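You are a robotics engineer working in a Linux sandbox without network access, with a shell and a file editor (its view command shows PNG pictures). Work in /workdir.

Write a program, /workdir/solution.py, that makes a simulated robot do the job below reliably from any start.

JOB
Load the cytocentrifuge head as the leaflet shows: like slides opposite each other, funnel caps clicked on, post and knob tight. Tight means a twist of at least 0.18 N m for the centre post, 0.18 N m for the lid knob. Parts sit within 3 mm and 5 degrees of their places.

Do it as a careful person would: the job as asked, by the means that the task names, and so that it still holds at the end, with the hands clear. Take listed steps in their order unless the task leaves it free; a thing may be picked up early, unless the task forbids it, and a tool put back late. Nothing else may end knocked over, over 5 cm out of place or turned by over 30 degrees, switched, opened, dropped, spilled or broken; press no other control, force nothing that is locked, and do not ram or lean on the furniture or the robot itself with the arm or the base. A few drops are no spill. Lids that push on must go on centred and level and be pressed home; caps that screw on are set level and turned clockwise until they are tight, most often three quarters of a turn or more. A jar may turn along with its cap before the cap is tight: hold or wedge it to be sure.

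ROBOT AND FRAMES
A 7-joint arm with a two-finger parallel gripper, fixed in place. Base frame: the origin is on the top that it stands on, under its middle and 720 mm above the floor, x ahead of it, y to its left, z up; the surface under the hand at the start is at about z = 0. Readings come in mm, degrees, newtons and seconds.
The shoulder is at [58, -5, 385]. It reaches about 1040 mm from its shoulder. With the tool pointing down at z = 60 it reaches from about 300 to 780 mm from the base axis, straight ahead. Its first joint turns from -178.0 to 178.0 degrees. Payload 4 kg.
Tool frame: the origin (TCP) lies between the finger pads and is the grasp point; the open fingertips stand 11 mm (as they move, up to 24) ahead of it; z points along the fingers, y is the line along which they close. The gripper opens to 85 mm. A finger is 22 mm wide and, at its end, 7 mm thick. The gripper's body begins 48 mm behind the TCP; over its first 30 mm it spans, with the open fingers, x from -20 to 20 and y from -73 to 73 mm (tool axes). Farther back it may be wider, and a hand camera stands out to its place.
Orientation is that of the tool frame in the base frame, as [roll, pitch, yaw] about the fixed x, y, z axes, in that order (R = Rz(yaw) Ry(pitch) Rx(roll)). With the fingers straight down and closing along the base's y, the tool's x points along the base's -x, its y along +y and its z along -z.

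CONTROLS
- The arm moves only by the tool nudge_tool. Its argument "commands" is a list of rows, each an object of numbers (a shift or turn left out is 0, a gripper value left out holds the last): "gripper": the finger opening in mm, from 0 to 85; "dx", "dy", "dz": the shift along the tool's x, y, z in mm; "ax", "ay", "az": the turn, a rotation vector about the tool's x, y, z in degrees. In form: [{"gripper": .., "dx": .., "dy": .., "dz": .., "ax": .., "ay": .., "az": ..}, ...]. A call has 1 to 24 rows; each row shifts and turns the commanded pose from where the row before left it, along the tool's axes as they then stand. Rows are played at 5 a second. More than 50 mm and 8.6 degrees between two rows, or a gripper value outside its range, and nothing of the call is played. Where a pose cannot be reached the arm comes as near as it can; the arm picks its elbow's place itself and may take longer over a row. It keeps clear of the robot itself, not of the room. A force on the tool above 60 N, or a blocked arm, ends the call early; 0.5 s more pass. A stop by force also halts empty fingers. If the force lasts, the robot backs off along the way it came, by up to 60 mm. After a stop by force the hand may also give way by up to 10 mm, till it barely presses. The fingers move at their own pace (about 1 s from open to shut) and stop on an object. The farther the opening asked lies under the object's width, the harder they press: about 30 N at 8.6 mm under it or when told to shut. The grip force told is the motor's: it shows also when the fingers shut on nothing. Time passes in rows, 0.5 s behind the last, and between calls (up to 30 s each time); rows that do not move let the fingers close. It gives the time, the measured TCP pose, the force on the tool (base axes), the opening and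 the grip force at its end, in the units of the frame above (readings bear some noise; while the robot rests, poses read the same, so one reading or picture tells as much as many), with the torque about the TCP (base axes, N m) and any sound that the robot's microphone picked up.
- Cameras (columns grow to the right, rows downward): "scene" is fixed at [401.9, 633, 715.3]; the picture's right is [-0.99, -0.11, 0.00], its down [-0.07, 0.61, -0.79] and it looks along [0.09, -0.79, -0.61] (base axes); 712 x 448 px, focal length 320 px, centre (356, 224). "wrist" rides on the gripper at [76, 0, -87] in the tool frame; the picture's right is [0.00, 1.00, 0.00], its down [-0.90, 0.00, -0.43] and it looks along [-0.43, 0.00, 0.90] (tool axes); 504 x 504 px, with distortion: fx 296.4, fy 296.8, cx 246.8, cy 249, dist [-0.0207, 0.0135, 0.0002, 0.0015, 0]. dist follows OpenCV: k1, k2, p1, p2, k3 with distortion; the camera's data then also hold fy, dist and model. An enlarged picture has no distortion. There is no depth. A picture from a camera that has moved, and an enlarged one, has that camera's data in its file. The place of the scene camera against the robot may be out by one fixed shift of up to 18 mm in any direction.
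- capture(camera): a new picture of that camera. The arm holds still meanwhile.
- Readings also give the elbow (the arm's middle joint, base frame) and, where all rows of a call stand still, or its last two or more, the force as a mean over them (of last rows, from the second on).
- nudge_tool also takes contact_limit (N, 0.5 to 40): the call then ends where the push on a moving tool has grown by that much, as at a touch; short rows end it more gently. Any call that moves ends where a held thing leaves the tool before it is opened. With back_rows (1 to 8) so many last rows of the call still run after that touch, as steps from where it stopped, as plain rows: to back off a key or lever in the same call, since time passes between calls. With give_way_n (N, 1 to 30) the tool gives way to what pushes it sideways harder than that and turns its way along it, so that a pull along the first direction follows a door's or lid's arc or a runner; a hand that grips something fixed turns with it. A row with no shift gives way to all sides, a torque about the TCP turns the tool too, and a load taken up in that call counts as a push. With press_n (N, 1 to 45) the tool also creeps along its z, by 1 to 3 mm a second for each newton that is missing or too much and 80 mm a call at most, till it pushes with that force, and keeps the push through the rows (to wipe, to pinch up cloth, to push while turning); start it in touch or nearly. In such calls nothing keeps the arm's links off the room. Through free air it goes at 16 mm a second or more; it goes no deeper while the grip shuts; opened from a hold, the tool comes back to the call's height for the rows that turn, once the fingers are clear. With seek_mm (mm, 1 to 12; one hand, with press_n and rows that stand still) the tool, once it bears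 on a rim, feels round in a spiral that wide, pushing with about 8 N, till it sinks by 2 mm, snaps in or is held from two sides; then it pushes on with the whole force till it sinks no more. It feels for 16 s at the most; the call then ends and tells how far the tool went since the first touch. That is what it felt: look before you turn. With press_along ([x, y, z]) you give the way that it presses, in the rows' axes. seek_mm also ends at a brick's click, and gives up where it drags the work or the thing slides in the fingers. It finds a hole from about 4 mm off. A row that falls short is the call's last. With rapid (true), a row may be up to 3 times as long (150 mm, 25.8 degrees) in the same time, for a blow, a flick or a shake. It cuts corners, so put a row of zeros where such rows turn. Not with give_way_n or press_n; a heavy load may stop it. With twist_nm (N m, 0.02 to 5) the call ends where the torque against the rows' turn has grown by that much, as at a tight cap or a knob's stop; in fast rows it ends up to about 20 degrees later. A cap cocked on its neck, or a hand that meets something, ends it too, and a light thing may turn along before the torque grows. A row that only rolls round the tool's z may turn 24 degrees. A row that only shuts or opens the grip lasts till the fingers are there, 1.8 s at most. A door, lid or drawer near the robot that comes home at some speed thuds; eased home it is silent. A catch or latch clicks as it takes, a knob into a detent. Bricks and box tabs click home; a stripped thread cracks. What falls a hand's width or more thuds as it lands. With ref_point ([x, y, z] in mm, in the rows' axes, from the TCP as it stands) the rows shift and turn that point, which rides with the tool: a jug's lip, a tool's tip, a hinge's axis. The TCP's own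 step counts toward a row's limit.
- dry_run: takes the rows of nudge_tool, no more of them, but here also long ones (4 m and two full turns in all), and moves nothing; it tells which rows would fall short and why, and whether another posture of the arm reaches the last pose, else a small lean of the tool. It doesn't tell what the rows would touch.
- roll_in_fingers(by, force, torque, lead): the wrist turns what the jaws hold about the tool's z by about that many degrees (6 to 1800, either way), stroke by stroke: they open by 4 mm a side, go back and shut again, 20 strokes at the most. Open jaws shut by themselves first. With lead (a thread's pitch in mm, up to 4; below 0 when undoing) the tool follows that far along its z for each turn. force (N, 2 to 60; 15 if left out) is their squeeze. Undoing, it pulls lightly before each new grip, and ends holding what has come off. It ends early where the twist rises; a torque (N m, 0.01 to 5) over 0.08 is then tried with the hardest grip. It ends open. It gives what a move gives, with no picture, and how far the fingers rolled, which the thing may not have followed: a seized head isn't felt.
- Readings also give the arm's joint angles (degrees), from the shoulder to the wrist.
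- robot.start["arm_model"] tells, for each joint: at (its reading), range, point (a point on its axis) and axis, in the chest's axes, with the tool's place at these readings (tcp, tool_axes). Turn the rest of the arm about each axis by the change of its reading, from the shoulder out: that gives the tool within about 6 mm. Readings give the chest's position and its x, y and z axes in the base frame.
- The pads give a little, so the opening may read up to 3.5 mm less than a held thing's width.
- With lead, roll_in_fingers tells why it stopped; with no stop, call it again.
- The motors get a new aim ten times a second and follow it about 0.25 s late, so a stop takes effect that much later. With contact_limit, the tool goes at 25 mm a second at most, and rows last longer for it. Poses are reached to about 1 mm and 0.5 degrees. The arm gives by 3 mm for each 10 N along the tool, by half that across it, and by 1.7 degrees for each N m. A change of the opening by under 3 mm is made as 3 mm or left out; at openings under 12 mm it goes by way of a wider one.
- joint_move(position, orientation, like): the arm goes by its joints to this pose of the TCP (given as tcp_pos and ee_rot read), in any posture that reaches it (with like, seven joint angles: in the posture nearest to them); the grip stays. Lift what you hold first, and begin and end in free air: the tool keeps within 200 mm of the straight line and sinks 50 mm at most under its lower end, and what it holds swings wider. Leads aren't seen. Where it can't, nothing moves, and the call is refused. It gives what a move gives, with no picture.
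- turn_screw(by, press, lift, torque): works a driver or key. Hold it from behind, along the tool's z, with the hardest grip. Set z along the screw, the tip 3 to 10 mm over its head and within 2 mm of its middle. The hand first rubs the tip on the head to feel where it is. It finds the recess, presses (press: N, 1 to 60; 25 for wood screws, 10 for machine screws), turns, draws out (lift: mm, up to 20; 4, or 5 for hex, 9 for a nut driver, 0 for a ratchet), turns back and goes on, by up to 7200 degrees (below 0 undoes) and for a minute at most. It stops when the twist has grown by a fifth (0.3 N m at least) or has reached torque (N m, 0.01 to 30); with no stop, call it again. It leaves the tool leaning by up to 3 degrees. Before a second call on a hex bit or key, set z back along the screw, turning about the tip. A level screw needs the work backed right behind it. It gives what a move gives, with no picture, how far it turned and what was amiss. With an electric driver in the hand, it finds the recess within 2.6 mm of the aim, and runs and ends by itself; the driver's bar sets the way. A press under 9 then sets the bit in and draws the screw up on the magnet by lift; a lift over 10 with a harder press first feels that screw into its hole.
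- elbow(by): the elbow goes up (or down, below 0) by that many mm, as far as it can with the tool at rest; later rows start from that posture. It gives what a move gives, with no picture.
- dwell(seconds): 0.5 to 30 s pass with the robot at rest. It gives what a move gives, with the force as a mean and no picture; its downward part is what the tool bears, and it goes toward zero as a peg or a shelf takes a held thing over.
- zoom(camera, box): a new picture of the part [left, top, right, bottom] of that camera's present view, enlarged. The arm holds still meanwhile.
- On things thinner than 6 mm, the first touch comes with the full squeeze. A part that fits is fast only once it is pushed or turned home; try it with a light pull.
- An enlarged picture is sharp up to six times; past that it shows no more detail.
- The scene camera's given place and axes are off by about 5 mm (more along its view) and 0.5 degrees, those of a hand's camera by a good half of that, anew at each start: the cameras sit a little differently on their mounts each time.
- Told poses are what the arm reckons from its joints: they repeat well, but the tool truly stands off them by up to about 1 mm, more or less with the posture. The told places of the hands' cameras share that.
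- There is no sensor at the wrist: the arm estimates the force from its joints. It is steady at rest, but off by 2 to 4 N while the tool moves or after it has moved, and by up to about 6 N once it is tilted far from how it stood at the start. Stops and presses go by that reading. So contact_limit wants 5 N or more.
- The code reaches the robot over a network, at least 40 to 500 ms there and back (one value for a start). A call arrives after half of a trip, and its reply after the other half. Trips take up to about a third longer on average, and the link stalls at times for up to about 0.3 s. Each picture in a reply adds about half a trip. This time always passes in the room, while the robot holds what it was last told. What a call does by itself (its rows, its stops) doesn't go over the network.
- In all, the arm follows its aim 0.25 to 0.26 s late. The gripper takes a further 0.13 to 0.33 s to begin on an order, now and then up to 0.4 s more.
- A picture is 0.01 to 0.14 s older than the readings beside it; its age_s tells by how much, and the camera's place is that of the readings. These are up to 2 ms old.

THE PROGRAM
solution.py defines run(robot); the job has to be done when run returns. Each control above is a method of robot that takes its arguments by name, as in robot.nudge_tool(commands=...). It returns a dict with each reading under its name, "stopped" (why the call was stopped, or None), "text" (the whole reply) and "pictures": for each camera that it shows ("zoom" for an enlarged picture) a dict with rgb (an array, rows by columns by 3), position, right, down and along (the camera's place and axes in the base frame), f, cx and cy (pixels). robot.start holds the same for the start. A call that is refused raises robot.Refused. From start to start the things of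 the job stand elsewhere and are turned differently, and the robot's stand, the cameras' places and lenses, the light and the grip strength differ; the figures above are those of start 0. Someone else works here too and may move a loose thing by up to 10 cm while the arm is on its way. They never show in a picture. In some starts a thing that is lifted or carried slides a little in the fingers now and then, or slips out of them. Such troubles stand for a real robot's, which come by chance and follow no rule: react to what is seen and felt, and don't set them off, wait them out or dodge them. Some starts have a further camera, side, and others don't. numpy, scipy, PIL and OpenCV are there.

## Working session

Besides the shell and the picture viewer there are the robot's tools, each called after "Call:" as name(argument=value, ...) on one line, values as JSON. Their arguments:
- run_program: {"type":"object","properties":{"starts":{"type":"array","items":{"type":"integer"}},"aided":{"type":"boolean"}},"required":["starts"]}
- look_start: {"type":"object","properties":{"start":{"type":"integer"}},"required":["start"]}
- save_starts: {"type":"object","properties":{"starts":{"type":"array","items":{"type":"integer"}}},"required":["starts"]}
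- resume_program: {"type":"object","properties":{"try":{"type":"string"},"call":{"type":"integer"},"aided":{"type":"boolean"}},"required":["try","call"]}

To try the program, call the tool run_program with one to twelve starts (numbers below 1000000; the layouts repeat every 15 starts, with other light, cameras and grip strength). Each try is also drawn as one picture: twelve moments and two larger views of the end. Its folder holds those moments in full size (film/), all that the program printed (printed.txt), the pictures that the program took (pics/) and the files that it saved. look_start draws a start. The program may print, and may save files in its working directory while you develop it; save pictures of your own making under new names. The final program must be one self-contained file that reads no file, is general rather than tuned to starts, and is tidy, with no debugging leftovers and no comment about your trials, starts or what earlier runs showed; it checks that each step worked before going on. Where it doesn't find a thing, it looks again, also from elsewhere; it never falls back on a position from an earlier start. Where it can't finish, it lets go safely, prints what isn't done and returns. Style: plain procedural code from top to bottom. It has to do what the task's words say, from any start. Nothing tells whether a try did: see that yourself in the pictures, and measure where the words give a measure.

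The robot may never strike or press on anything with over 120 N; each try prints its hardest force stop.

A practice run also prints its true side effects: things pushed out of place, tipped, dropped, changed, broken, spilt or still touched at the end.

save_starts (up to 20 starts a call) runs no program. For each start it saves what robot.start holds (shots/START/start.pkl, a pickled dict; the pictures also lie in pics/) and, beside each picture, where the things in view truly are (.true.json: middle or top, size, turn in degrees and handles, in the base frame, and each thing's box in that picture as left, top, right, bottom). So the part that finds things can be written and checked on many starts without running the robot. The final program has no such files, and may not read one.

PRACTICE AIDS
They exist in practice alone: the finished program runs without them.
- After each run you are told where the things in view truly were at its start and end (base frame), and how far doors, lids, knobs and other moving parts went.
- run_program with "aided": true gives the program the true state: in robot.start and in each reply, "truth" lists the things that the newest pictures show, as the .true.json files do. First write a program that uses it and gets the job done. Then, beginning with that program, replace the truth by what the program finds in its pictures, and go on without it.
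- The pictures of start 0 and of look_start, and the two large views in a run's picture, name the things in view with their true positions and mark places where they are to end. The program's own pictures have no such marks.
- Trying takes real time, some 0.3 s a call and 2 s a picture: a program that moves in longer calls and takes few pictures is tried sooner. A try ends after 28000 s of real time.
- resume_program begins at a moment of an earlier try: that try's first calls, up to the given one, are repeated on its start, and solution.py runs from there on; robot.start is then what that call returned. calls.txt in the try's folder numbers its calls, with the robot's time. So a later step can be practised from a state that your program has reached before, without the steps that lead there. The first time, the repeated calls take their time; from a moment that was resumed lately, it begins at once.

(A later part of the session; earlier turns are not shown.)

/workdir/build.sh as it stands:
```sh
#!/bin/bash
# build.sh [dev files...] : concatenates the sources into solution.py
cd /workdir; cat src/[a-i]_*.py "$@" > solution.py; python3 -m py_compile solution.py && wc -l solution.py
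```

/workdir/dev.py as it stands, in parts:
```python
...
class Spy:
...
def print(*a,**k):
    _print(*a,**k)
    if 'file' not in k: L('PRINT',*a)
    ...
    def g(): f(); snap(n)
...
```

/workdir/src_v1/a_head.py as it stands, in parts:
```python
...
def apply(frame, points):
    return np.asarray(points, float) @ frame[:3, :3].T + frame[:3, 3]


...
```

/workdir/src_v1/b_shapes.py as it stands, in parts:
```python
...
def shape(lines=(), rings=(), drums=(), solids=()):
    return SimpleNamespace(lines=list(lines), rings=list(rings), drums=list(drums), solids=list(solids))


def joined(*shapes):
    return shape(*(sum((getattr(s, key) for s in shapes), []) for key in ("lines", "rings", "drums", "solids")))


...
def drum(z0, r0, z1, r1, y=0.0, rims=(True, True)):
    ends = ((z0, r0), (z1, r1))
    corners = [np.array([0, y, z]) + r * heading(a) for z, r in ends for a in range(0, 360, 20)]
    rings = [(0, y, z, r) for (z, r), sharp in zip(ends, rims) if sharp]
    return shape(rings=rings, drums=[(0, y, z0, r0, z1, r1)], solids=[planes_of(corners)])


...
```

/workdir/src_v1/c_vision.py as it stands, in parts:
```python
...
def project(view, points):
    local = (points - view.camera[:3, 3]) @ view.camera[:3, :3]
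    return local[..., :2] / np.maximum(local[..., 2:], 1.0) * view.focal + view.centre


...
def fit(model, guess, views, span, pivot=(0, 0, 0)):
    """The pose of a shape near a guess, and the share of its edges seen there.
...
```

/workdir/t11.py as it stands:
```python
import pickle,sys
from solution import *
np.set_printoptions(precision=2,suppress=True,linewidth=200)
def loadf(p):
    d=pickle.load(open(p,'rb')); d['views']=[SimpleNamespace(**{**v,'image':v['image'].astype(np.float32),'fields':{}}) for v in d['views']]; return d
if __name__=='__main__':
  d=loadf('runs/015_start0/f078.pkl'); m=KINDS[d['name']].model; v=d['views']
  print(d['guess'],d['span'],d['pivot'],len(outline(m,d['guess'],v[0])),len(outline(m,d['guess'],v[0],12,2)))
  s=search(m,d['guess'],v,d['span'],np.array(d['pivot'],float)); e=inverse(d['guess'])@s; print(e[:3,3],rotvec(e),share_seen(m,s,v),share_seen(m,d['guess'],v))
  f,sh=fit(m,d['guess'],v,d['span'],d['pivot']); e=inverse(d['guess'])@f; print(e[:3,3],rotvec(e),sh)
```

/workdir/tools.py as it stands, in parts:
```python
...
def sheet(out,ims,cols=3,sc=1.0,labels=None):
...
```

Call:
run_program(starts=[0,1,2,3])

```text
start 0: the program ran to its end; ended at 1286 s after 597 calls; force stops 0; side effects: none; picture: runs/016_start0/film.png
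truly, at the start (base frame, mm): rotor bowl middle [550.0, -19.0, 26.0], turned 136.0 degrees; carrier plate middle [312.0, 75.0, 16.0], turned 135.0 degrees; slide clip middle [489.0, 166.0, 33.0], turned 135.0 degrees; cell slide middle [445.0, 123.0, 42.0], turned 135.0 degrees; sample funnel middle [899.0, -206.0, 37.0], turned 139.0 degrees; slide clip middle [440.0, 216.0, 33.0], turned 135.0 degrees; cell slide middle [347.0, 222.0, 42.0], turned 135.0 degrees; sample funnel middle [846.0, -160.0, 37.0], turned 139.0 degrees; slide clip middle [391.0, 266.0, 33.0], turned 135.0 degrees; cell slide middle [396.0, 172.0, 42.0], turned 135.0 degrees; sample funnel middle [793.0, -114.0, 37.0], turned 139.0 degrees; slide clip middle [342.0, 315.0, 33.0], turned 135.0 degrees; cell slide middle [298.0, 272.0, 42.0], turned 135.0 degrees; sample funnel middle [740.0, -68.0, 37.0], turned 139.0 degrees; rotor lid middle [729.0, -302.0, 52.0], turned 139.0 degrees; funnel cap middle [677.0, -125.0, 10.0], turned 139.0 degrees
truly, at the end (base frame, mm): rotor bowl middle [550.0, -19.0, 26.0], turned 136.0 degrees; carrier plate middle [550.0, -19.0, 24.0], turned 136.0 degrees; slide clip middle [500.0, 30.0, 47.0], turned 46.0 degrees; cell slide middle [500.0, -72.0, 62.0], turned 136.0 degrees; sample funnel middle [511.0, 19.0, 57.0], turned 46.0 degrees; slide clip middle [502.0, -69.0, 47.0], turned 136.0 degrees; cell slide middle [605.0, -69.0, 62.0], turned -134.0 degrees; sample funnel middle [588.0, 21.0, 57.0], turned -44.0 degrees; slide clip middle [599.0, 32.0, 47.0], turned -44.0 degrees; cell slide middle [601.0, 36.0, 62.0], turned -44.0 degrees; sample funnel middle [591.0, -56.0, 57.0], turned -134.0 degrees; slide clip middle [602.0, -67.0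, 47.0], turned -134.0 degrees; cell slide middle [497.0, 33.0, 62.0], turned 46.0 degrees; sample funnel middle [513.0, -58.0, 57.0], turned 136.0 degrees; rotor lid middle [551.0, -19.0, 80.0], turned 174.0 degrees; funnel cap middle [515.0, 15.0, 87.0], turned 110.0 degrees
the fingers did not close on the cap
the lid does not go into its seat
the lid does not stand in its seat
the lid does not stand in its seat
the lid does not stand in its seat
the lid does not stand in its seat
the lid does not stand in its seat
a lid could not be put in
not done: lid, knob
real 2675 s

start 1: the program ran to its end; ended at 2278 s after 941 calls; force stops 0; side effects: none; picture: runs/016_start1/film.png
truly, at the start (base frame, mm): rotor bowl middle [556.0, -9.0, 26.0], turned 140.0 degrees; carrier plate middle [357.0, 124.0, 16.0], turned 136.0 degrees; slide clip middle [532.0, 218.0, 33.0], turned 136.0 degrees; cell slide middle [489.0, 174.0, 42.0], turned 136.0 degrees; sample funnel middle [934.0, -197.0, 37.0], turned 132.0 degrees; slide clip middle [482.0, 267.0, 33.0], turned 136.0 degrees; cell slide middle [389.0, 271.0, 42.0], turned 136.0 degrees; sample funnel middle [887.0, -145.0, 37.0], turned 132.0 degrees; slide clip middle [432.0, 316.0, 33.0], turned 136.0 degrees; cell slide middle [439.0, 223.0, 42.0], turned 136.0 degrees; sample funnel middle [840.0, -94.0, 37.0], turned 132.0 degrees; slide clip middle [382.0, 365.0, 33.0], turned 136.0 degrees; cell slide middle [339.0, 320.0, 42.0], turned 136.0 degrees; sample funnel middle [793.0, -42.0, 37.0], turned 132.0 degrees; rotor lid middle [754.0, -273.0, 52.0], turned 132.0 degrees; funnel cap middle [724.0, -91.0, 10.0], turned 132.0 degrees
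truly, at the end (base frame, mm): rotor bowl middle [556.0, -9.0, 26.0], turned 140.0 degrees; carrier plate middle [556.0, -9.0, 24.0], turned 140.0 degrees; slide clip middle [610.0, -54.0, 47.0], turned -130.0 degrees; cell slide middle [508.0, -67.0, 62.0], turned 140.0 degrees; sample funnel middle [515.0, 26.0, 57.0], turned 50.0 degrees; slide clip middle [502.0, 36.0, 47.0], turned 50.0 degrees; slide clip middle [511.0, -63.0, 47.0], turned 140.0 degrees; cell slide middle [605.0, 47.0, 62.0], turned -40.0 degrees; sample funnel middle [599.0, -44.0, 57.0], turned -130.0 degrees; slide clip middle [602.0, 45.0, 47.0], turned -40.0 degrees; cell slide middle [500.0, 38.0, 62.0], turned 50.0 degrees; sample funnel middle [592.0, 32.0, 57.0], turned -40.0 degrees; rotor lid middle [748.0, -272.0, 52.0], turned 129.0 degrees; funnel cap middle [519.0, 22.0, 87.0], turned 107.0 degrees; funnel cap middle [525.0, -47.0, 87.0], turned -163.0 degrees; funnel cap middle [588.0, 28.0, 87.0], turned -163.0 degrees
there is no way to take the clip
the lid does not go into its seat
the lid does not go into its seat
the lid cannot be set down
the lid does not go into its seat
the lid does not go into its seat
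the lid does not go into its seat
the lid does not go into its seat
a lid could not be put in
not done: lid, knob
real 4773 s

start 2: the program ran to its end; ended at 1554 s after 575 calls; force stops 0; side effects: none; picture: runs/016_start2/film.png
truly, at the start (base frame, mm): rotor bowl middle [523.0, -42.0, 26.0], turned 135.0 degrees; carrier plate middle [312.0, 87.0, 16.0], turned 131.0 degrees; slide clip middle [495.0, 166.0, 33.0], turned 131.0 degrees; cell slide middle [448.0, 125.0, 42.0], turned 131.0 degrees; sample funnel middle [901.0, -230.0, 37.0], turned 132.0 degrees; slide clip middle [449.0, 219.0, 33.0], turned 131.0 degrees; cell slide middle [356.0, 231.0, 42.0], turned 131.0 degrees; sample funnel middle [854.0, -178.0, 37.0], turned 132.0 degrees; slide clip middle [403.0, 272.0, 33.0], turned 131.0 degrees; cell slide middle [402.0, 178.0, 42.0], turned 131.0 degrees; sample funnel middle [808.0, -126.0, 37.0], turned 132.0 degrees; slide clip middle [357.0, 325.0, 33.0], turned 131.0 degrees; cell slide middle [311.0, 284.0, 42.0], turned 131.0 degrees; sample funnel middle [761.0, -74.0, 37.0], turned 132.0 degrees; rotor lid middle [721.0, -305.0, 52.0], turned 132.0 degrees; funnel cap middle [691.0, -123.0, 10.0], turned 132.0 degrees
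truly, at the end (base frame, mm): rotor bowl middle [523.0, -42.0, 26.0], turned 135.0 degrees; carrier plate middle [524.0, -42.0, 24.0], turned 135.0 degrees; slide clip middle [474.0, 8.0, 47.0], turned 45.0 degrees; cell slide middle [576.0, -95.0, 62.0], turned -135.0 degrees; sample funnel middle [486.0, -3.0, 57.0], turned 45.0 degrees; slide clip middle [474.0, -92.0, 47.0], turned 135.0 degrees; cell slide middle [471.0, -95.0, 62.0], turned 135.0 degrees; sample funnel middle [563.0, -4.0, 57.0], turned -45.0 degrees; slide clip middle [573.0, -92.0, 47.0], turned -135.0 degrees; cell slide middle [472.0, 11.0, 62.0], turned 45.0 degrees; sample funnel middle [563.0, -81.0, 57.0], turned -135.0 degrees; slide clip middle [574.0, 7.0, 47.0], turned -45.0 degrees; cell slide middle [577.0, 10.0, 62.0], turned -45.0 degrees; sample funnel middle [485.0, -81.0, 57.0], turned 135.0 degrees; rotor lid middle [523.0, -43.0, 80.0], turned 162.0 degrees; funnel cap middle [490.0, -7.0, 87.0], turned 102.0 degrees
a slide is not to be found
the funnel has slipped out of the fingers
the lid is not where it was
the lid does not stand in its seat
the lid does not stand in its seat
the head is loaded
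real 3186 s

start 3: the program ran to its end; ended at 1214 s after 537 calls; force stops 0; side effects: none; picture: runs/016_start3/film.png
truly, at the start (base frame, mm): rotor bowl middle [581.0, 14.0, 26.0], turned 136.0 degrees; carrier plate middle [353.0, 131.0, 16.0], turned 131.0 degrees; slide clip middle [535.0, 212.0, 33.0], turned 131.0 degrees; cell slide middle [488.0, 171.0, 42.0], turned 131.0 degrees; sample funnel middle [937.0, -159.0, 37.0], turned 137.0 degrees; slide clip middle [489.0, 264.0, 33.0], turned 131.0 degrees; cell slide middle [396.0, 276.0, 42.0], turned 131.0 degrees; sample funnel middle [886.0, -112.0, 37.0], turned 137.0 degrees; slide clip middle [442.0, 317.0, 33.0], turned 131.0 degrees; cell slide middle [442.0, 223.0, 42.0], turned 131.0 degrees; sample funnel middle [834.0, -65.0, 37.0], turned 137.0 degrees; slide clip middle [396.0, 369.0, 33.0], turned 131.0 degrees; cell slide middle [349.0, 328.0, 42.0], turned 131.0 degrees; sample funnel middle [783.0, -17.0, 37.0], turned 137.0 degrees; rotor lid middle [765.0, -251.0, 52.0], turned 137.0 degrees; funnel cap middle [718.0, -73.0, 10.0], turned 137.0 degrees
truly, at the end (base frame, mm): rotor bowl middle [581.0, 14.0, 26.0], turned 136.0 degrees; carrier plate middle [581.0, 14.0, 24.0], turned 135.0 degrees; slide clip middle [532.0, -36.0, 47.0], turned 135.0 degrees; cell slide middle [530.0, -39.0, 62.0], turned 135.0 degrees; sample funnel middle [544.0, -26.0, 57.0], turned 135.0 degrees; slide clip middle [532.0, 63.0, 47.0], turned 46.0 degrees; cell slide middle [635.0, -38.0, 62.0], turned -135.0 degrees; sample funnel middle [544.0, 53.0, 57.0], turned 46.0 degrees; slide clip middle [631.0, 63.0, 47.0], turned -45.0 degrees; cell slide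 middle [633.0, 66.0, 62.0], turned -45.0 degrees; sample funnel middle [620.0, 52.0, 57.0], turned -45.0 degrees; slide clip middle [632.0, -36.0, 47.0], turned -135.0 degrees; cell slide middle [530.0, 66.0, 62.0], turned 46.0 degrees; sample funnel middle [621.0, -24.0, 57.0], turned -135.0 degrees; rotor lid middle [580.0, 14.0, 80.0], turned 145.0 degrees; funnel cap middle [548.0, -22.0, 87.0], turned -178.0 degrees
the lid does not stand in its seat
the lid does not stand in its seat
the lid does not stand in its seat
the lid does not stand in its seat
the lid does not stand in its seat
the lid does not stand in its seat
a lid could not be put in
not done: lid, knob
real 2554 s
```

```bash
cd /workdir; for s in 0 1 2 3; do ls -la --time-style=full-iso runs/016_start$s/f000.jpg runs/016_start$s/log.txt | awk '{print $6,$7,$9}'; grep -E "SNAP|PRINT" runs/016_start$s/log.txt | tr '\n' ';' ; echo; done
```

```text
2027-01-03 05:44:12.758997073 runs/016_start0/f000.jpg
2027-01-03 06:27:24.818880666 runs/016_start0/log.txt
38 SNAP found real 209s;52 SNAP plate real 302s;75 SNAP post real 605s;136 SNAP clips real 850s;198 SNAP slides real 1087s;272 SNAP funnels real 1367s;303 PRINT the fingers did not close on the cap;396 SNAP caps real 1795s;439 PRINT the lid does not go into its seat;495 PRINT the lid does not stand in its seat;521 PRINT the lid does not stand in its seat;551 PRINT the lid does not stand in its seat;577 PRINT the lid does not stand in its seat;596 PRINT the lid does not stand in its seat;596 PRINT a lid could not be put in;597 PRINT not done: lid, knob;
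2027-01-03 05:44:37.306995970 runs/016_start1/f000.jpg
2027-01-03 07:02:22.754786450 runs/016_start1/log.txt
68 SNAP found real 365s;82 SNAP plate real 447s;107 SNAP post real 717s;151 PRINT there is no way to take the clip;222 SNAP clips real 1163s;284 SNAP slides real 1410s;374 SNAP funnels real 1888s;462 SNAP caps real 2336s;503 PRINT the lid does not go into its seat;584 PRINT the lid does not go into its seat;599 PRINT the lid cannot be set down;674 PRINT the lid does not go into its seat;756 PRINT the lid does not go into its seat;831 PRINT the lid does not go into its seat;905 PRINT the lid does not go into its seat;940 PRINT a lid could not be put in;941 PRINT not done: lid, knob;
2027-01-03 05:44:31.247956113 runs/016_start2/f000.jpg
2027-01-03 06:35:55.598857728 runs/016_start2/log.txt
38 SNAP found real 239s;54 SNAP plate real 348s;78 SNAP post real 640s;139 SNAP clips real 909s;153 PRINT a slide is not to be found;233 SNAP slides real 1296s;289 PRINT the funnel has slipped out of the fingers;333 SNAP funnels real 1730s;428 SNAP caps real 2205s;430 PRINT the lid is not where it was;501 PRINT the lid does not stand in its seat;520 PRINT the lid does not stand in its seat;539 SNAP lid real 2724s;574 SNAP knob real 3183s;575 PRINT the head is loaded;
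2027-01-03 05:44:22.398996640 runs/016_start3/f000.jpg
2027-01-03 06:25:23.802886101 runs/016_start3/log.txt
68 SNAP found real 339s;83 SNAP plate real 413s;106 SNAP post real 676s;165 SNAP clips real 908s;226 SNAP slides real 1134s;311 SNAP funnels real 1500s;412 SNAP caps real 1961s;431 PRINT the lid does not stand in its seat;450 PRINT the lid does not stand in its seat;471 PRINT the lid does not stand in its seat;490 PRINT the lid does not stand in its seat;516 PRINT the lid does not stand in its seat;536 PRINT the lid does not stand in its seat;536 PRINT a lid could not be put in;537 PRINT not done: lid, knob;
```

View /workdir/runs/016_start2/film.png

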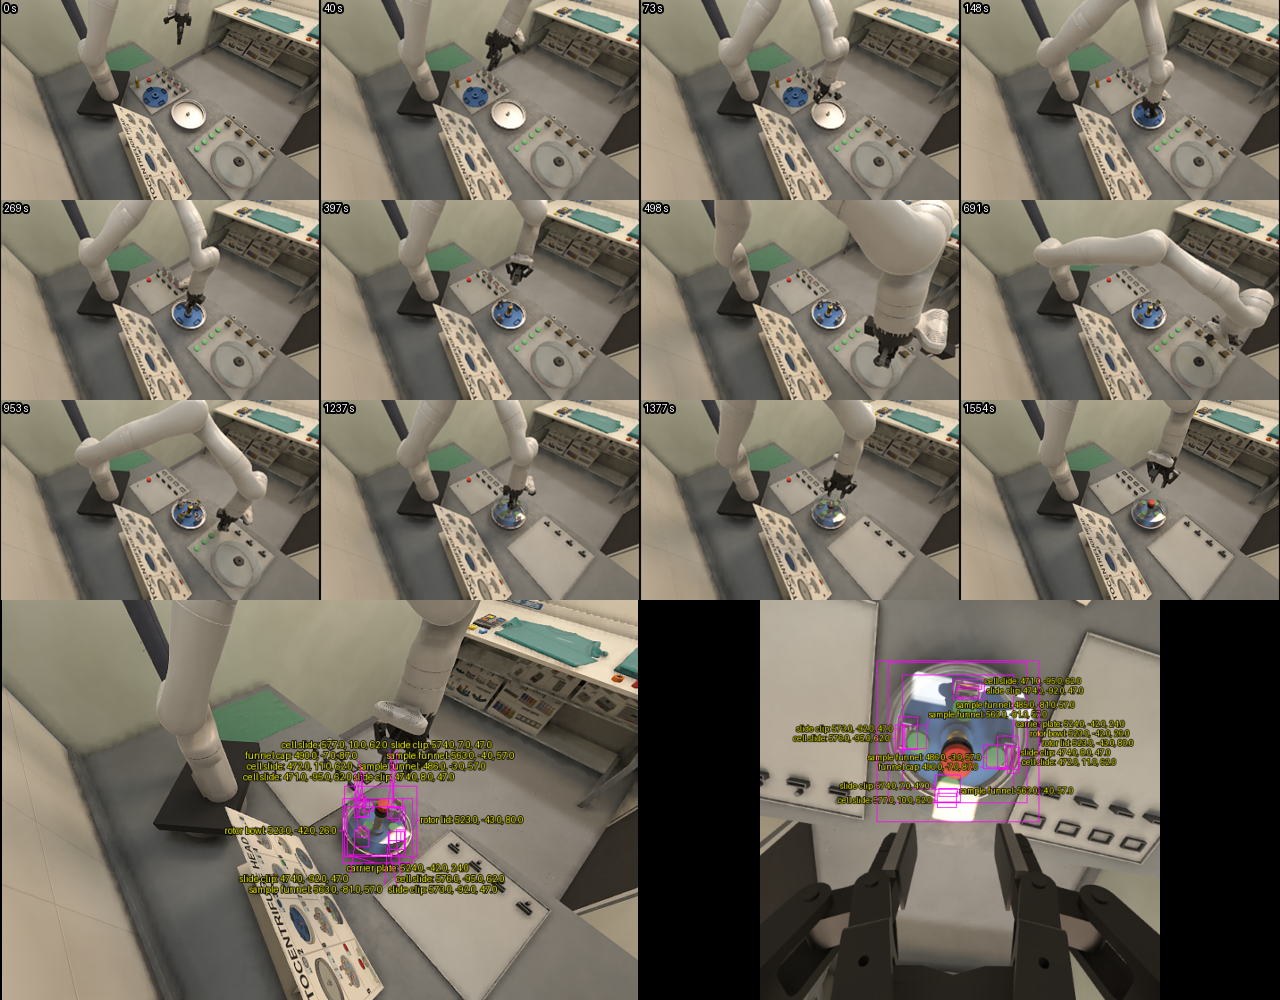

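```bash
cd /workdir; awk '$1>=412 && $1<=450' runs/016_start3/log.txt | cut -c1-170; echo; awk '$1>=396 && $1<=420' runs/016_start0/log.txt | cut -c1-170
```

```text
412   FIT 111 stands_in cap 0.82 d [ 0.2 -1.2 -0.5] [0. 0. 0.] at [617.1  46.5  81. ] y59.6 tilt0.0
412 SNAP caps real 1961s
412 TAKE lid (-15, 6, 0)
413 nudge_tool 13  t954/1967 [ 757.4 -250.4  162.2] F [ 1.  -1.4  0.3] Tz 0.16 op 56.5 0.1 
414   FIT 112 grip lid 0.70 d [-0.2 -0.4  0. ] [0. 0. 0.] at [ 764.3 -252.9    4. ] y0.0 tilt0.0
415 nudge_tool 5 {'contact_limit': 12} t958/1973 [ 762.1 -252.3  107.6] F [ 1.2  0.4 -0.5] Tz 0.15 op 56.5 0.1 
416 nudge_tool 3  t960/1977 [ 762.3 -251.9  107.9] F [ 1.7  1.8 -0.2] Tz 0.15 op 37.5 29.0 
417 nudge_tool 5  t961/1981 [ 759.  -251.6  142.7] F [-0.4 -0.4 -0.9] Tz 0.02 op 37.5 28.5 
418 nudge_tool 19  t966/1990 [579.6  12.7 268.8] F [-0.2 -0.1 -1. ] Tz 0.19 op 37.5 28.7 
419   FIT 113 head_stands_still plate 0.90 d [ 0.1 -0.2 -0.9] [ 0.   0.  -0.2] at [582.   12.4  11.1] y-45.1 tilt0.0
420 nudge_tool 7  t969/1997 [579.7  13.3 208.3] F [ 0.2  0.9 -3.5] Tz 0.11 op 37.5 28.4 
421   FIT 114 measure_hold lid 0.74 d [ 0.8 -0.4  3.5] [0. 0. 0.] at [582.9  12.6 107.9] y15.0 tilt0.1
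421   FIT 115 measure_hold lid 0.75 d [ 0.4 -0.1  2.6] [-0.1  0.8  0. ] at [582.6  12.7 107. ] y15.0 tilt0.8
421   FIT 116 insert post 0.91 d [ 0.3 -0.9 -0. ] [0. 0. 0.] at [581.4  11.8  36.5] y-59.8 tilt0.0
422 nudge_tool 3  t971/2004 [578.2  12.9 168.4] F [ 0.1 -0.5 -5. ] Tz 0.01 op 37.2 28.8 
423 nudge_tool 23 {'contact_limit': 9} t976/2016 [579.5  13.2 135.4] F [-0.2 -0.6 -2.3] Tz 0.03 op 37.2 28.8 stopped in row 18: the force on the tool changed by as much a
423   LOWERED lid [1.1 0.4 2.5] [-0.1  0.1  0.3]
424 nudge_tool 3  t977/2020 [579.5  13.2 135.4] F [-0.2 -0.7 -0.5] Tz 0.04 op 47.2 0.0 
425 nudge_tool 4  t979/2021 [573.3  12.5 190.3] F [ 0.8 -1.  -2.1] Tz -0.01 op 47.2 0.1 
426   FIT 117 stands_in lid 0.74 d [ 0.5 -0.1  2.1] [0. 0. 0.] at [582.9  12.5  37.1] y15.5 tilt0.0
427 nudge_tool 18  t984/2029 [583.  -11.6 239.2] F [-0.9 -0.1  0.9] Tz 0.03 op 47.2 0.1 
428   FIT 118 stands_in lid 0.76 d [-1.1  0.9  0.2] [0. 0. 0.] at [581.6  13.1  37.3] y15.5 tilt0.0
429 nudge_tool 24  t990/2038 [581.3  37.4 240. ] F [0.9 0.7 1.3] Tz 0.01 op 47.2 0.0 
430 nudge_tool 3  t991/2039 [581.3  37.  239.8] F [1.  0.7 1.3] Tz 0.01 op 47.2 0.0 
431   FIT 119 stands_in lid 0.64 d [ 2.3  1.2 -1.3] [0. 0. 0.] at [583.5  14.9  36. ] y15.5 tilt0.0
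431 PRINT the lid does not stand in its seat
431 TAKE lid (-15, 0, 0)
432 nudge_tool 17  t997/2050 [583.2  14.5 192.7] F [ 1.6  1.1 -0.6] Tz 0.14 op 56.0 0.1 
433   FIT 120 grip lid 0.74 d [-1.2 -2.5  0.7] [0. 0. 0.] at [583.   12.2  36.7] y15.5 tilt0.0
434 nudge_tool 5 {'contact_limit': 12} t1001/2056 [582.7  12.7 138.8] F [-0.2  0.4 -0.2] Tz 0.11 op 56.0 0.0 
435 nudge_tool 3  t1003/2065 [582.7  12.7 138.9] F [0.8 1.6 0.7] Tz 0.04 op 37.2 28.3 
436 nudge_tool 5  t1005/2070 [583.   12.7 173.8] F [ 3.3  0.7 -3.6] Tz -0.22 op 37.2 28.4 
437 nudge_tool 8  t1007/2074 [580.9  12.2 267.4] F [ 1.8 -0.9 -3. ] Tz 0.13 op 37.2 28.4 
438   FIT 121 head_stands_still plate 0.92 d [-0.  -0.6 -0.9] [ 0.   0.  -0.2] at [581.6  12.2  11.1] y-45.0 tilt0.0
439 nudge_tool 7  t1010/2082 [581.   12.2 206.8] F [ 0.2  0.3 -3.4] Tz 0.22 op 37.2 28.9 
440   FIT 122 measure_hold lid 0.71 d [ 0.   0.6 -4.3] [0. 0. 0.] at [581.2  12.3 100.3] y15.0 tilt0.0
440   FIT 123 measure_hold lid 0.67 d [-1.6  0.9 -2.6] [ 0.4  1.3 -0. ] at [579.6  12.1 102. ] y15.0 tilt1.4
440   FIT 124 insert post 0.79 d [-0.1  0.1 -0. ] [0. 0. 0.] at [581.5  11.9  36.5] y-59.8 tilt0.0
441 nudge_tool 3  t1012/2089 [581.1  11.7 175.1] F [-0.2  0.4 -3.1] Tz 0.06 op 37.2 28.6 
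442 nudge_tool 23 {'contact_limit': 9} t1017/2103 [581.3  12.2 139.6] F [ 1.5  0.7 -1. ] Tz 0.18 op 36.8 27.1 stopped in row 19: the force on the tool changed by as much 
442   LOWERED lid [-0.2  0.1  0.6] [-0.2  0.1 -0.2]
443 nudge_tool 3  t1018/2107 [581.3  12.2 139.6] F [1.5 0.8 1.2] Tz 0.18 op 47.5 0.0 
444 nudge_tool 4  t1020/2108 [581.6  11.3 195.2] F [ 0.9  1.2 -0.3] Tz -0.08 op 47.5 0.0 
445   FIT 125 stands_in lid 0.78 d [ 1.6 -0.1  4.5] [0. 0. 0.] at [582.9  12.3  37.6] y15.0 tilt0.0
446 nudge_tool 17  t1024/2115 [582.9 -12.2 239.9] F [ 0.5 -1.3  0.1] Tz 0.06 op 47.5 0.1 
447   FIT 126 stands_in lid 0.76 d [-1.2  1.3  0.4] [0. 0. 0.] at [581.4  13.2  38. ] y15.0 tilt0.0
448 nudge_tool 24  t1031/2122 [580.2  37.7 239.9] F [ 0.5 -2.2 -0.9] Tz -0.03 op 47.5 0.0 
449 nudge_tool 3  t1032/2123 [580.3  37.4 239.9] F [ 0.5 -2.2 -0.9] Tz -0.03 op 47.5 0.1 
450   FIT 127 stands_in lid 0.60 d [-0.1 -1.8  1.1] [0. 0. 0.] at [581.7  11.4  39.2] y15.0 tilt0.0
450 PRINT the lid does not stand in its seat
450 TAKE lid (-15, 0, 0)

396   FIT 110 stands_in cap 0.81 d [ 0.5  0.4 -0.2] [0. 0. 0.] at [586.8 -51.7  81.3] y-13.8 tilt0.0
396 SNAP caps real 1795s
396 TAKE lid (-30, 4, 0)
397 nudge_tool 11  t902/1801 [ 723.2 -299.6  161.6] F [-0.9  0.2 -0.1] Tz 0.10 op 56.4 0.1 
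398   FIT 111 grip lid 0.70 d [-0.3 -0.4  0. ] [0. 0. 0.] at [ 728.5 -301.9    4. ] y0.0 tilt0.0
399 nudge_tool 5 {'contact_limit': 12} t906/1808 [ 726.8 -301.1  106.9] F [-0.8  0.6  0.8] Tz -0.09 op 56.4 0.0 
400 nudge_tool 3  t908/1811 [ 727.  -301.7  107.2] F [-0.4  1.1  2.2] Tz -0.08 op 37.5 29.2 
401 nudge_tool 5  t909/1814 [ 724.6 -300.1  141.9] F [ 0.2  0.1 -1.7] Tz 0.11 op 37.5 29.6 
402 nudge_tool 20  t914/1824 [548.3 -18.7 268.2] F [ 0.2 -0.1 -0.9] Tz 0.19 op 37.5 29.5 
403   FIT 112 head_stands_still plate 0.88 d [ 0.5 -0.1 -0.4] [0.  0.  0.1] at [550.5 -18.6  11.6] y-43.5 tilt0.0
404 nudge_tool 7  t917/1832 [548.7 -18.8 206.9] F [ 0.   0.2 -1.5] Tz 0.23 op 37.5 29.3 
405   FIT 113 measure_hold lid 0.76 d [ 1.2 -1.1  3.4] [0. 0. 0.] at [551.7 -18.8 107.1] y31.5 tilt0.2
405   FIT 114 measure_hold lid 0.80 d [ 0.8 -0.7  3.1] [ 0.2  0.7 -0. ] at [551.2 -18.7 106.8] y31.5 tilt0.8
405   FIT 115 insert post 0.88 d [ 0.5 -0.5 -0. ] [0. 0. 0.] at [550.3 -18.8  36.5] y-28.6 tilt0.0
406 nudge_tool 3  t920/1841 [547.4 -19.2 167.7] F [-0.1 -0.4 -2. ] Tz 0.20 op 37.5 29.5 
407 nudge_tool 23 {'contact_limit': 9} t924/1859 [548.1 -19.7 134.9] F [ 0.1  1.2 -2. ] Tz 0.17 op 37.5 29.2 stopped in row 18: the force on the tool changed by as much a
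407   LOWERED lid [ 0.3 -1.   2.6] [-0.1  0.1 -0. ]
408 nudge_tool 8  t926/1865 [546.9 -19.  204.4] F [-0.3 -0.1 -2.7] Tz 0.14 op 37.5 29.3 
409 nudge_tool 7  t928/1870 [546.8 -19.2 265.1] F [-0.3  0.1 -1.6] Tz 0.27 op 37.5 29.7 
410   FIT 116 head_stands_still plate 0.89 d [ 0.3 -0.2 -0.4] [ 0.  0. -1.] at [550.2 -18.6  11.6] y-44.6 tilt0.0
411 nudge_tool 7  t931/1877 [546.8 -19.5 204. ] F [-1.8  1.1 -1.1] Tz 0.34 op 37.5 29.4 
412   FIT 117 measure_hold lid 0.77 d [-0.   0.1  0.5] [0. 0. 0.] at [549.9 -18.6 104.7] y31.4 tilt0.3
412   FIT 118 measure_hold lid 0.82 d [-0.2  0.5  0.4] [ 0.2  0.7 -0. ] at [549.5 -18.4 104.6] y31.4 tilt0.6
412   FIT 119 insert post 0.96 d [-0.4 -0.1 -0. ] [0. 0. 0.] at [550.  -18.7  36.5] y-28.6 tilt0.0
413 nudge_tool 3  t933/1883 [547.2 -19.4 168.2] F [-0.6  1.4 -2.1] Tz 0.18 op 37.5 29.8 
414 nudge_tool 23 {'contact_limit': 9} t937/1899 [547.4 -18.9 135. ] F [-1.1  0.8 -0.3] Tz 0.11 op 37.5 29.8 stopped in row 18: the force on the tool changed by as much a
414   LOWERED lid [0.6 0.3 3.2] [ 0.2 -0.1  0. ]
415 nudge_tool 8  t939/1905 [546.9 -18.5 204. ] F [ 0.2 -0.1 -2.4] Tz -0.04 op 37.5 30.1 
416 nudge_tool 7  t941/1909 [547.1 -19.4 264.3] F [-0.2  0.2 -1.2] Tz 0.30 op 37.5 28.8 
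417   FIT 120 head_stands_still plate 0.88 d [ 0.2 -0.2 -0.5] [0.  0.  0.1] at [550.2 -18.4  11.5] y-43.5 tilt0.0
418 nudge_tool 7  t944/1915 [546.7 -19.3 203.3] F [ 0.3  0.2 -2.4] Tz 0.38 op 37.5 29.3 
419   FIT 121 measure_hold lid 0.75 d [-0.  -0.3  0.1] [0. 0. 0.] at [549.7 -18.7 104.1] y31.4 tilt0.3
419   FIT 122 measure_hold lid 0.84 d [-0.5  0.1 -0.2] [0.2 0.7 0. ] at [549.2 -18.6 103.7] y31.4 tilt0.7
419   FIT 123 insert post 0.96 d [ 0.1  0.  -0. ] [0. 0. 0.] at [550.  -18.7  36.5] y-28.6 tilt0.0
420 nudge_tool 3  t946/1922 [546.8 -19.6 167.5] F [-0.5  0.4 -0.3] Tz 0.33 op 37.5 29.0 
```

```bash
cd /workdir; awk '$1>=462 && $1<=490' runs/016_start1/log.txt | cut -c1-150 | grep -E "FIT|LOWER|TAKE"; echo; awk '$1>=428 && $1<=432 || $1>=539' runs/016_start2/log.txt | cut -c1-250
```

```text
462   FIT 110 stands_in cap 0.80 d [ 0.3 -0.1  0.5] [0. 0. 0.] at [594.8 -40.4  82. ] y-25.0 tilt0.0
462 TAKE lid (-15, 6, 0)
464   FIT 111 grip lid 0.68 d [-0.  -0.6  0. ] [0. 0. 0.] at [ 753.6 -273.1    4. ] y0.0 tilt0.0
469   FIT 112 head_stands_still plate 0.88 d [-0.4  0.   0.2] [0.  0.  1.1] at [556.2  -9.2  12.2] y-38.7 tilt0.0
471   FIT 113 measure_hold lid 0.76 d [-0.   0.2  4.7] [0. 0. 0.] at [557.1  -9.1 109.5] y20.0 tilt0.3
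471   FIT 114 measure_hold lid 0.80 d [ 0.7 -0.1  4.4] [ 0.3  0.7 -0. ] at [557.8  -9.1 109.2] y20.0 tilt0.6
471   FIT 115 insert post 0.85 d [-0.  -0.2 -0. ] [0. 0. 0.] at [556.3  -9.6  36.5] y-39.8 tilt0.0
473   LOWERED lid [ 0.2 -0.1  4.2] [-0.   0.3 -0.1]
476   FIT 116 head_stands_still plate 0.91 d [-0.2  0.   0.1] [ 0.  0. -0.] at [556.4  -9.3  12.1] y-39.9 tilt0.0
478   FIT 117 measure_hold lid 0.76 d [ 1.4 -0.1 -0.1] [0. 0. 0.] at [557.6  -9.4 104.4] y20.6 tilt0.2
478   FIT 118 measure_hold lid 0.80 d [ 1.2 -0.  -0.6] [ 0.3  0.4 -0. ] at [557.4  -9.4 103.9] y20.6 tilt0.6
478   FIT 119 insert post 0.95 d [-0.   0.2  0. ] [0. 0. 0.] at [556.4  -9.4  36.5] y-39.8 tilt0.0
480   LOWERED lid [0.4 0.  8.6] [-0.3  0.1 -0.1]
483   FIT 120 head_stands_still plate 0.95 d [-0.4 -0.   0.5] [ 0.  0. -0.] at [556.2  -9.2  12.5] y-39.9 tilt0.0
485   FIT 121 measure_hold lid 0.73 d [ 0.9 -0.7 -0.4] [0. 0. 0.] at [557.8  -9.6 104.3] y20.1 tilt0.2
485   FIT 122 measure_hold lid 0.85 d [ 1.  -0.9  0.1] [-0.2 -0.6  0. ] at [558.   -9.7 104.8] y20.1 tilt0.6
485   FIT 123 insert post 0.91 d [-0.1 -0.2  0. ] [0. 0. 0.] at [556.3  -9.5  36.5] y-39.8 tilt0.0
487   LOWERED lid [ 0.9 -0.2  8.2] [ 0.  -0.2  0.3]
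490   FIT 124 head_stands_still plate 0.94 d [-0.2  0.1  0.3] [ 0.  0. -0.] at [556.4  -9.2  12.3] y-39.9 tilt0.0

428   FIT 109 stands_in cap 0.77 d [-0.1  0.3 -0.9] [0. 0. 0.] at [558.2 -77.1  80.6] y-15.2 tilt0.0
428 SNAP caps real 2205s
428 TAKE lid (-30, 2, 0)
429 nudge_tool 11  t1134/2211 [ 718.6 -301.5  161.6] F [-0.8 -0.2  1. ] Tz 0.03 op 56.5 0.1 
430   FIT 110 grip lid 0.52 d [-0.  -0.2  0. ] [0. 0. 0.] at [ 720.5 -303.3    4. ] y0.0 tilt0.0
430 PRINT the lid is not where it was
431 nudge_tool 10  t1138/2218 [ 619.5 -349.8  335.5] F [ 0.  -1.1  0.9] Tz 0.06 op 56.5 0.1 
539   FIT 146 stands_in lid 0.64 d [ 0.5  0.4 -2.2] [0. 0. 0.] at [523.1 -40.8  35.9] y29.6 tilt0.0
539 SNAP lid real 2724s
539 TAKE knob (45, 0, 0)
540 nudge_tool 24  t1394/2734 [247.2 229.6  89.9] F [-0.9 -1.   0.4] Tz -0.02 op 52.5 0.0 
541 nudge_tool 1  t1395/2736 [247.4 229.5  90. ] F [-0.8 -0.9  0.2] Tz -0.02 op 52.5 0.1 
542   FIT 147 grip knob 0.89 d [0.2 0.  0. ] [0. 0. 0.] at [248.2 229.6   4. ] y0.0 tilt0.0
543 nudge_tool 5 {'contact_limit': 12} t1400/2743 [248.3 229.7  34.5] F [ 0.  -0.6  0.1] Tz -0.05 op 52.5 0.1 
544 nudge_tool 3  t1402/2747 [248.3 229.7  34.7] F [ 0.  -0.8  0.5] Tz -0.06 op 34.0 33.2 
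545 nudge_tool 5  t1404/2751 [248.4 230.   69.9] F [-0.4 -0.6  0.1] Tz -0.07 op 34.0 32.9 
546 nudge_tool 21  t1409/2761 [524.  -42.3 195. ] F [ 0.3 -1.3  1. ] Tz -0.10 op 34.0 33.2 
547   FIT 148 head_stands_still plate 0.87 d [-0.  -0.4 -0.7] [ 0.  0. -0.] at [523.5 -42.7  11.3] y44.6 tilt0.0
548 nudge_tool 5  t1412/2770 [523.9 -42.3 211.7] F [ 0.1 -0.7 -0.2] Tz 0.03 op 34.0 32.9 
549   FIT 149 measure_hold knob 0.86 d [-0.2 -0.5 -0.4] [0. 0. 0.] at [523.3 -42.6 180.6] y-45.3 tilt0.1
549   FIT 150 insert post 0.87 d [0.2 0.1 0. ] [0. 0. 0.] at [523.5 -42.7  36.5] y-30.4 tilt0.0
550 nudge_tool 3  t1415/2777 [523.4 -42.3 176.3] F [-0.2 -0.5  0.5] Tz 0.09 op 34.0 33.3 
551 nudge_tool 3  t1417/2779 [524.7 -42.2 175.8] F [-0.1 -0.5  0.2] Tz 0.13 op 34.0 32.7 
552 nudge_tool 3  t1418/2782 [524.8 -42.2 177.3] F [ 0.2 -1.4 -1.2] Tz 0.12 op 34.0 32.6 
553 nudge_tool 20 {'contact_limit': 9} t1421/2789 [524.4 -42.4 169.8] F [ 0.1 -1.  -0.5] Tz 0.04 op 34.0 32.8 stopped in row 9: the force on the tool changed by as much as was asked; the commanded pose now lies on the ro
553   LOWERED knob [ 0.   0.4 11.2] [0.2 0.4 0.1]
554 nudge_tool 6  t1423/2796 [523.6 -42.5 213. ] F [ 0.  -1.3 -1.1] Tz -0.03 op 34.0 32.8 
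555 nudge_tool 5  t1425/2800 [524.2 -42.6 196. ] F [-0.6  0.1  0.7] Tz 0.05 op 34.0 32.3 
556   FIT 151 head_stands_still plate 0.90 d [ 0.1 -0.2 -0.7] [ 0.  0. -0.] at [523.4 -42.4  11.3] y44.6 tilt0.0
557 nudge_tool 5  t1428/2808 [524.7 -41.6 212.4] F [-0.7  0.1 -1.6] Tz 0.00 op 34.0 32.9 
558   FIT 152 measure_hold knob 0.88 d [ 0.4 -0.  -0.1] [0. 0. 0.] at [524.5 -42.2 181.2] y-45.3 tilt0.1
558   FIT 153 insert post 0.96 d [ 0.2 -0.1  0. ] [0. 0. 0.] at [523.6 -42.9  36.5] y-30.4 tilt0.0
559 nudge_tool 3  t1431/2815 [523.6 -42.8 176.9] F [-0.7 -1.7 -1.2] Tz 0.13 op 34.0 33.1 
560 nudge_tool 3  t1433/2818 [523.7 -42.8 177. ] F [-0.7 -1.7 -1.3] Tz 0.13 op 34.0 33.8 
561 nudge_tool 3  t1434/2820 [523.6 -41.6 176. ] F [-0.5 -1.4 -0.6] Tz 0.09 op 34.0 32.9 
562 nudge_tool 20 {'contact_limit': 9} t1438/2832 [523.5 -42.4 161.5] F [-1.6 -1.2  0. ] Tz 0.10 op 34.0 32.6 stopped in row 15: the force on the tool changed by as much as was asked; the commanded pose now lies on the r
562   LOWERED knob [-0.1 -0.4  2.8] [-0.1 -0.1 -0.2]
563 nudge_tool 3  t1440/2838 [523.5 -42.4 161.5] F [-1.4 -0.9 -0.3] Tz 0.10 op 42.8 0.0 
564 nudge_tool 4  t1442/2840 [524.3 -41.5 216.6] F [ 0.2 -2.2  0.5] Tz 0.08 op 42.8 0.0 
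565   FIT 154 stands_in knob 0.91 d [0.  0.4 0.4] [0. 0. 0.] at [523.5 -42.8 130.6] y-45.6 tilt0.0
566 nudge_tool 5  t1446/2846 [523.4 -43.2 213.2] F [ 0.1 -0.9  0.5] Tz 0.18 op 52.1 0.1 
567   FIT 155 grip knob 0.95 d [-0.2 -0.1  3.2] [0. 0. 0.] at [523.3 -42.8 130.7] y-45.4 tilt0.0
568 nudge_tool 5 {'contact_limit': 12} t1450/2854 [522.8 -43.1 161. ] F [ 0.  -2.6  0.7] Tz 0.01 op 52.1 0.0 
569 nudge_tool 3  t1453/2860 [522.9 -42.6 161.3] F [ 0.1 -0.8  1.5] Tz 0.02 op 34.0 33.3 
570 roll_in_fingers 0 {'by': 1800, 'force': 30, 'torque': 0.33, 'lead': 1.25} t1520/3092 [523.1 -42.3 158.7] F [-0.1 -0.3 -0.3] Tz 0.08 op 50.8 0.2  fingers rolled: 940.0
571 roll_in_fingers 0 {'by': 1800, 'force': 30, 'torque': 0.33, 'lead': 1.25} t1548/3176 [523.4 -42.3 158.7] F [-0.4 -1.1 -0.4] Tz 0.11 op 50.8 0.1 the twist at the wrist rose to the torque asked for fingers rolled: 135.0
572 nudge_tool 3  t1549/3179 [523.4 -42.3 158.7] F [-0.4 -0.9 -0.3] Tz 0.10 op 42.8 0.0 
573 nudge_tool 4  t1551/3181 [522.7 -43.2 214. ] F [ 0.7 -1.2 -0.4] Tz -0.01 op 42.8 0.1 
574   FIT 156 stands_in knob 0.77 d [-0.2  0.4 -1.6] [0. 0. 0.] at [523.2 -42.7 126.5] y-169.8 tilt0.0
574 SNAP knob real 3183s
575 nudge_tool 4  t1554/3186 [522.9 -42.8 299.8] F [-0.7 -0.8 -0.5] Tz -0.01 op 42.8 0.1 
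575 PRINT the head is loaded
```

```bash
cd /workdir; python - <<'E'
import cv2,pickle
from tools import *
ims=[]
for r,i in (('2',110),('3',114),('3',117),('1',117),('3',118),('3',119)):
    ims.append(cv2.imread(f'runs/016_start{r}/f{i:03d}.jpg')[:,:,::-1])
sheet('a',ims,3,1,labels=['']*6)
E
awk '$1>=470 && $1<=503' runs/016_start1/log.txt | grep -E "contact|LOWER"| cut -c1-130
```

```text
473 nudge_tool 23 {'contact_limit': 9} t1250/2401 [554.7  -9.5 134.5] F [ 0.1 -0.3 -0.6] Tz -0.09 op 36.3 33.9 stopped in row 17: 
473   LOWERED lid [ 0.2 -0.1  4.2] [-0.   0.3 -0.1]
480 nudge_tool 23 {'contact_limit': 9} t1267/2440 [553.   -9.3 139. ] F [ 0.9 -0.5 -1.9] Tz 0.01 op 36.3 34.4 stopped in row 14: t
480   LOWERED lid [0.4 0.  8.6] [-0.3  0.1 -0.1]
487 nudge_tool 23 {'contact_limit': 9} t1283/2486 [552.9  -9.6 138.6] F [ 0.1  0.2 -0.5] Tz -0.07 op 36.3 34.2 stopped in row 14: 
487   LOWERED lid [ 0.9 -0.2  8.2] [ 0.  -0.2  0.3]
494 nudge_tool 23 {'contact_limit': 9} t1298/2535 [553.1  -9.6 138.5] F [ 2.8 -0.6 -0.6] Tz 0.18 op 36.0 34.0 stopped in row 14: t
494   LOWERED lid [1.3 0.  8. ] [ 0.1 -0.  -0.3]
502 nudge_tool 23 {'contact_limit': 9} t1315/2593 [553.1  -9.6 138.4] F [ 6.2 -0.5  0.2] Tz 0.07 op 36.0 33.6 stopped in row 14: t
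502   LOWERED lid [1.7 0.  8.2] [0.2 0.2 0.3]
```

View /workdir/v/a.png

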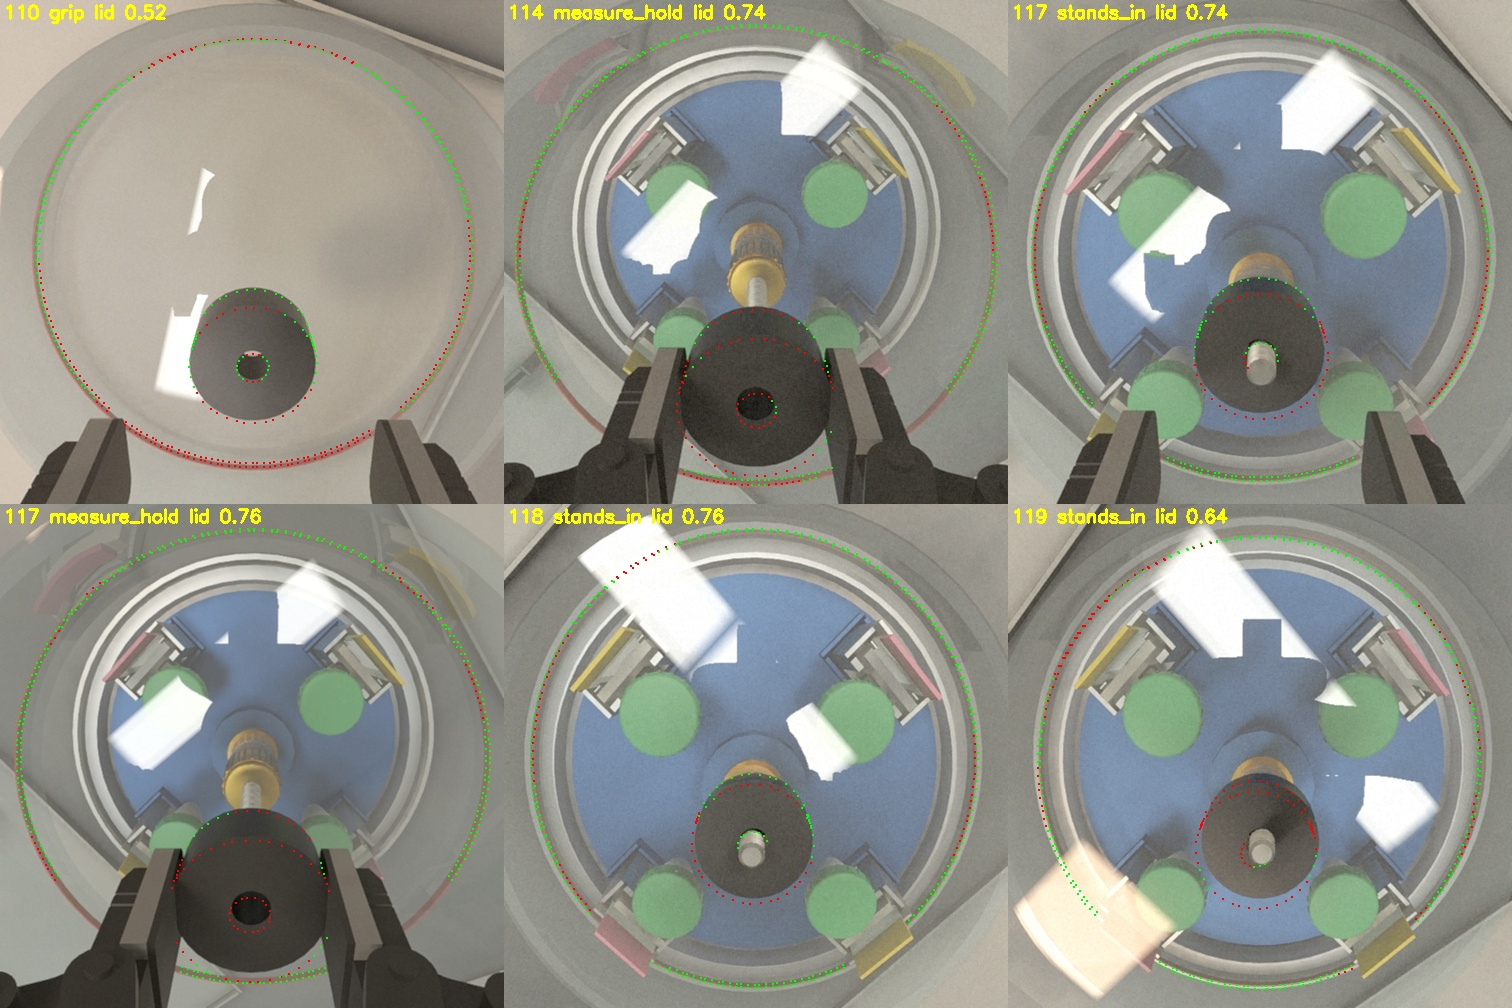

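```bash
cd /workdir; ./build.sh; cat > t13.py <<'E'
from t11 import *
import glob
from tools import sheet,bright
HANDLE=joined(drum(77,19,95,19),shape(rings=[(0,0,95,4.7)]))
ims=[]
for p,z in (('016_start2/f110',4),('016_start3/f112',4),('016_start3/f117',32),('016_start3/f118',32),('016_start1/f117',None),('016_start0/f113',None)):
    d=loadf(f'runs/{p}.pkl'); v=d['views'][0]; g=d['guess'].copy()
    if z: g[2,3]=z
    f,s=fit(HANDLE,g,[v],(4,4,0 if z else 6,0,0,0),(0,0,90)); print(p,f[:3,3],s,g[:3,3])
    # polar strips on levels
    rows=[]
    for lev in (0,8):
        a=np.radians(np.arange(0,360,1.0)); r=np.arange(85,108,0.25)
        P=np.stack([r[:,None]*np.cos(a),r[:,None]*np.sin(a),np.full((len(r),len(a)),lev)],-1)
        px=project(v,apply(f,P)).astype(np.float32); rows.append(cv2.remap(v.image,px,None,cv2.INTER_CUBIC))
    for lev in (77,95):
        a=np.radians(np.arange(0,360,1.0)); r=np.arange(0,23,0.25)
        P=np.stack([r[:,None]*np.cos(a),r[:,None]*np.sin(a),np.full((len(r),len(a)),lev)],-1)
        px=project(v,apply(f,P)).astype(np.float32); rows.append(cv2.remap(v.image,px,None,cv2.INTER_CUBIC))
    im=np.vstack([((x-np.percentile(x,1))/(np.percentile(x,90)-np.percentile(x,1))*230).clip(0,255) for x in rows]).astype(np.uint8)
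    for k in range(4): im[k*92]=(255,0,0)
    ims.append(im)
sheet('a',ims,3,1.4)
E
python t13.py
```

```text
1268 solution.py
016_start2/f110 [ 721.01 -303.61    4.  ] 0.9259259259259259 [ 720.49 -303.11    4.  ]
016_start3/f112 [ 764.54 -252.92    4.  ] 1.0 [ 764.52 -252.47    4.  ]
016_start3/f117 [582.16  12.85  32.  ] 0.9230769230769231 [582.41  12.49  32.  ]
016_start3/f118 [581.98  12.71  32.  ] 0.92 [582.94  12.53  32.  ]
016_start1/f117 [556.73  -9.82 100.24] 0.9130434782608695 [556.22  -9.79 104.5 ]
016_start0/f113 [550.64 -18.88 103.04] 0.896551724137931 [550.08 -18.58 103.7 ]
```

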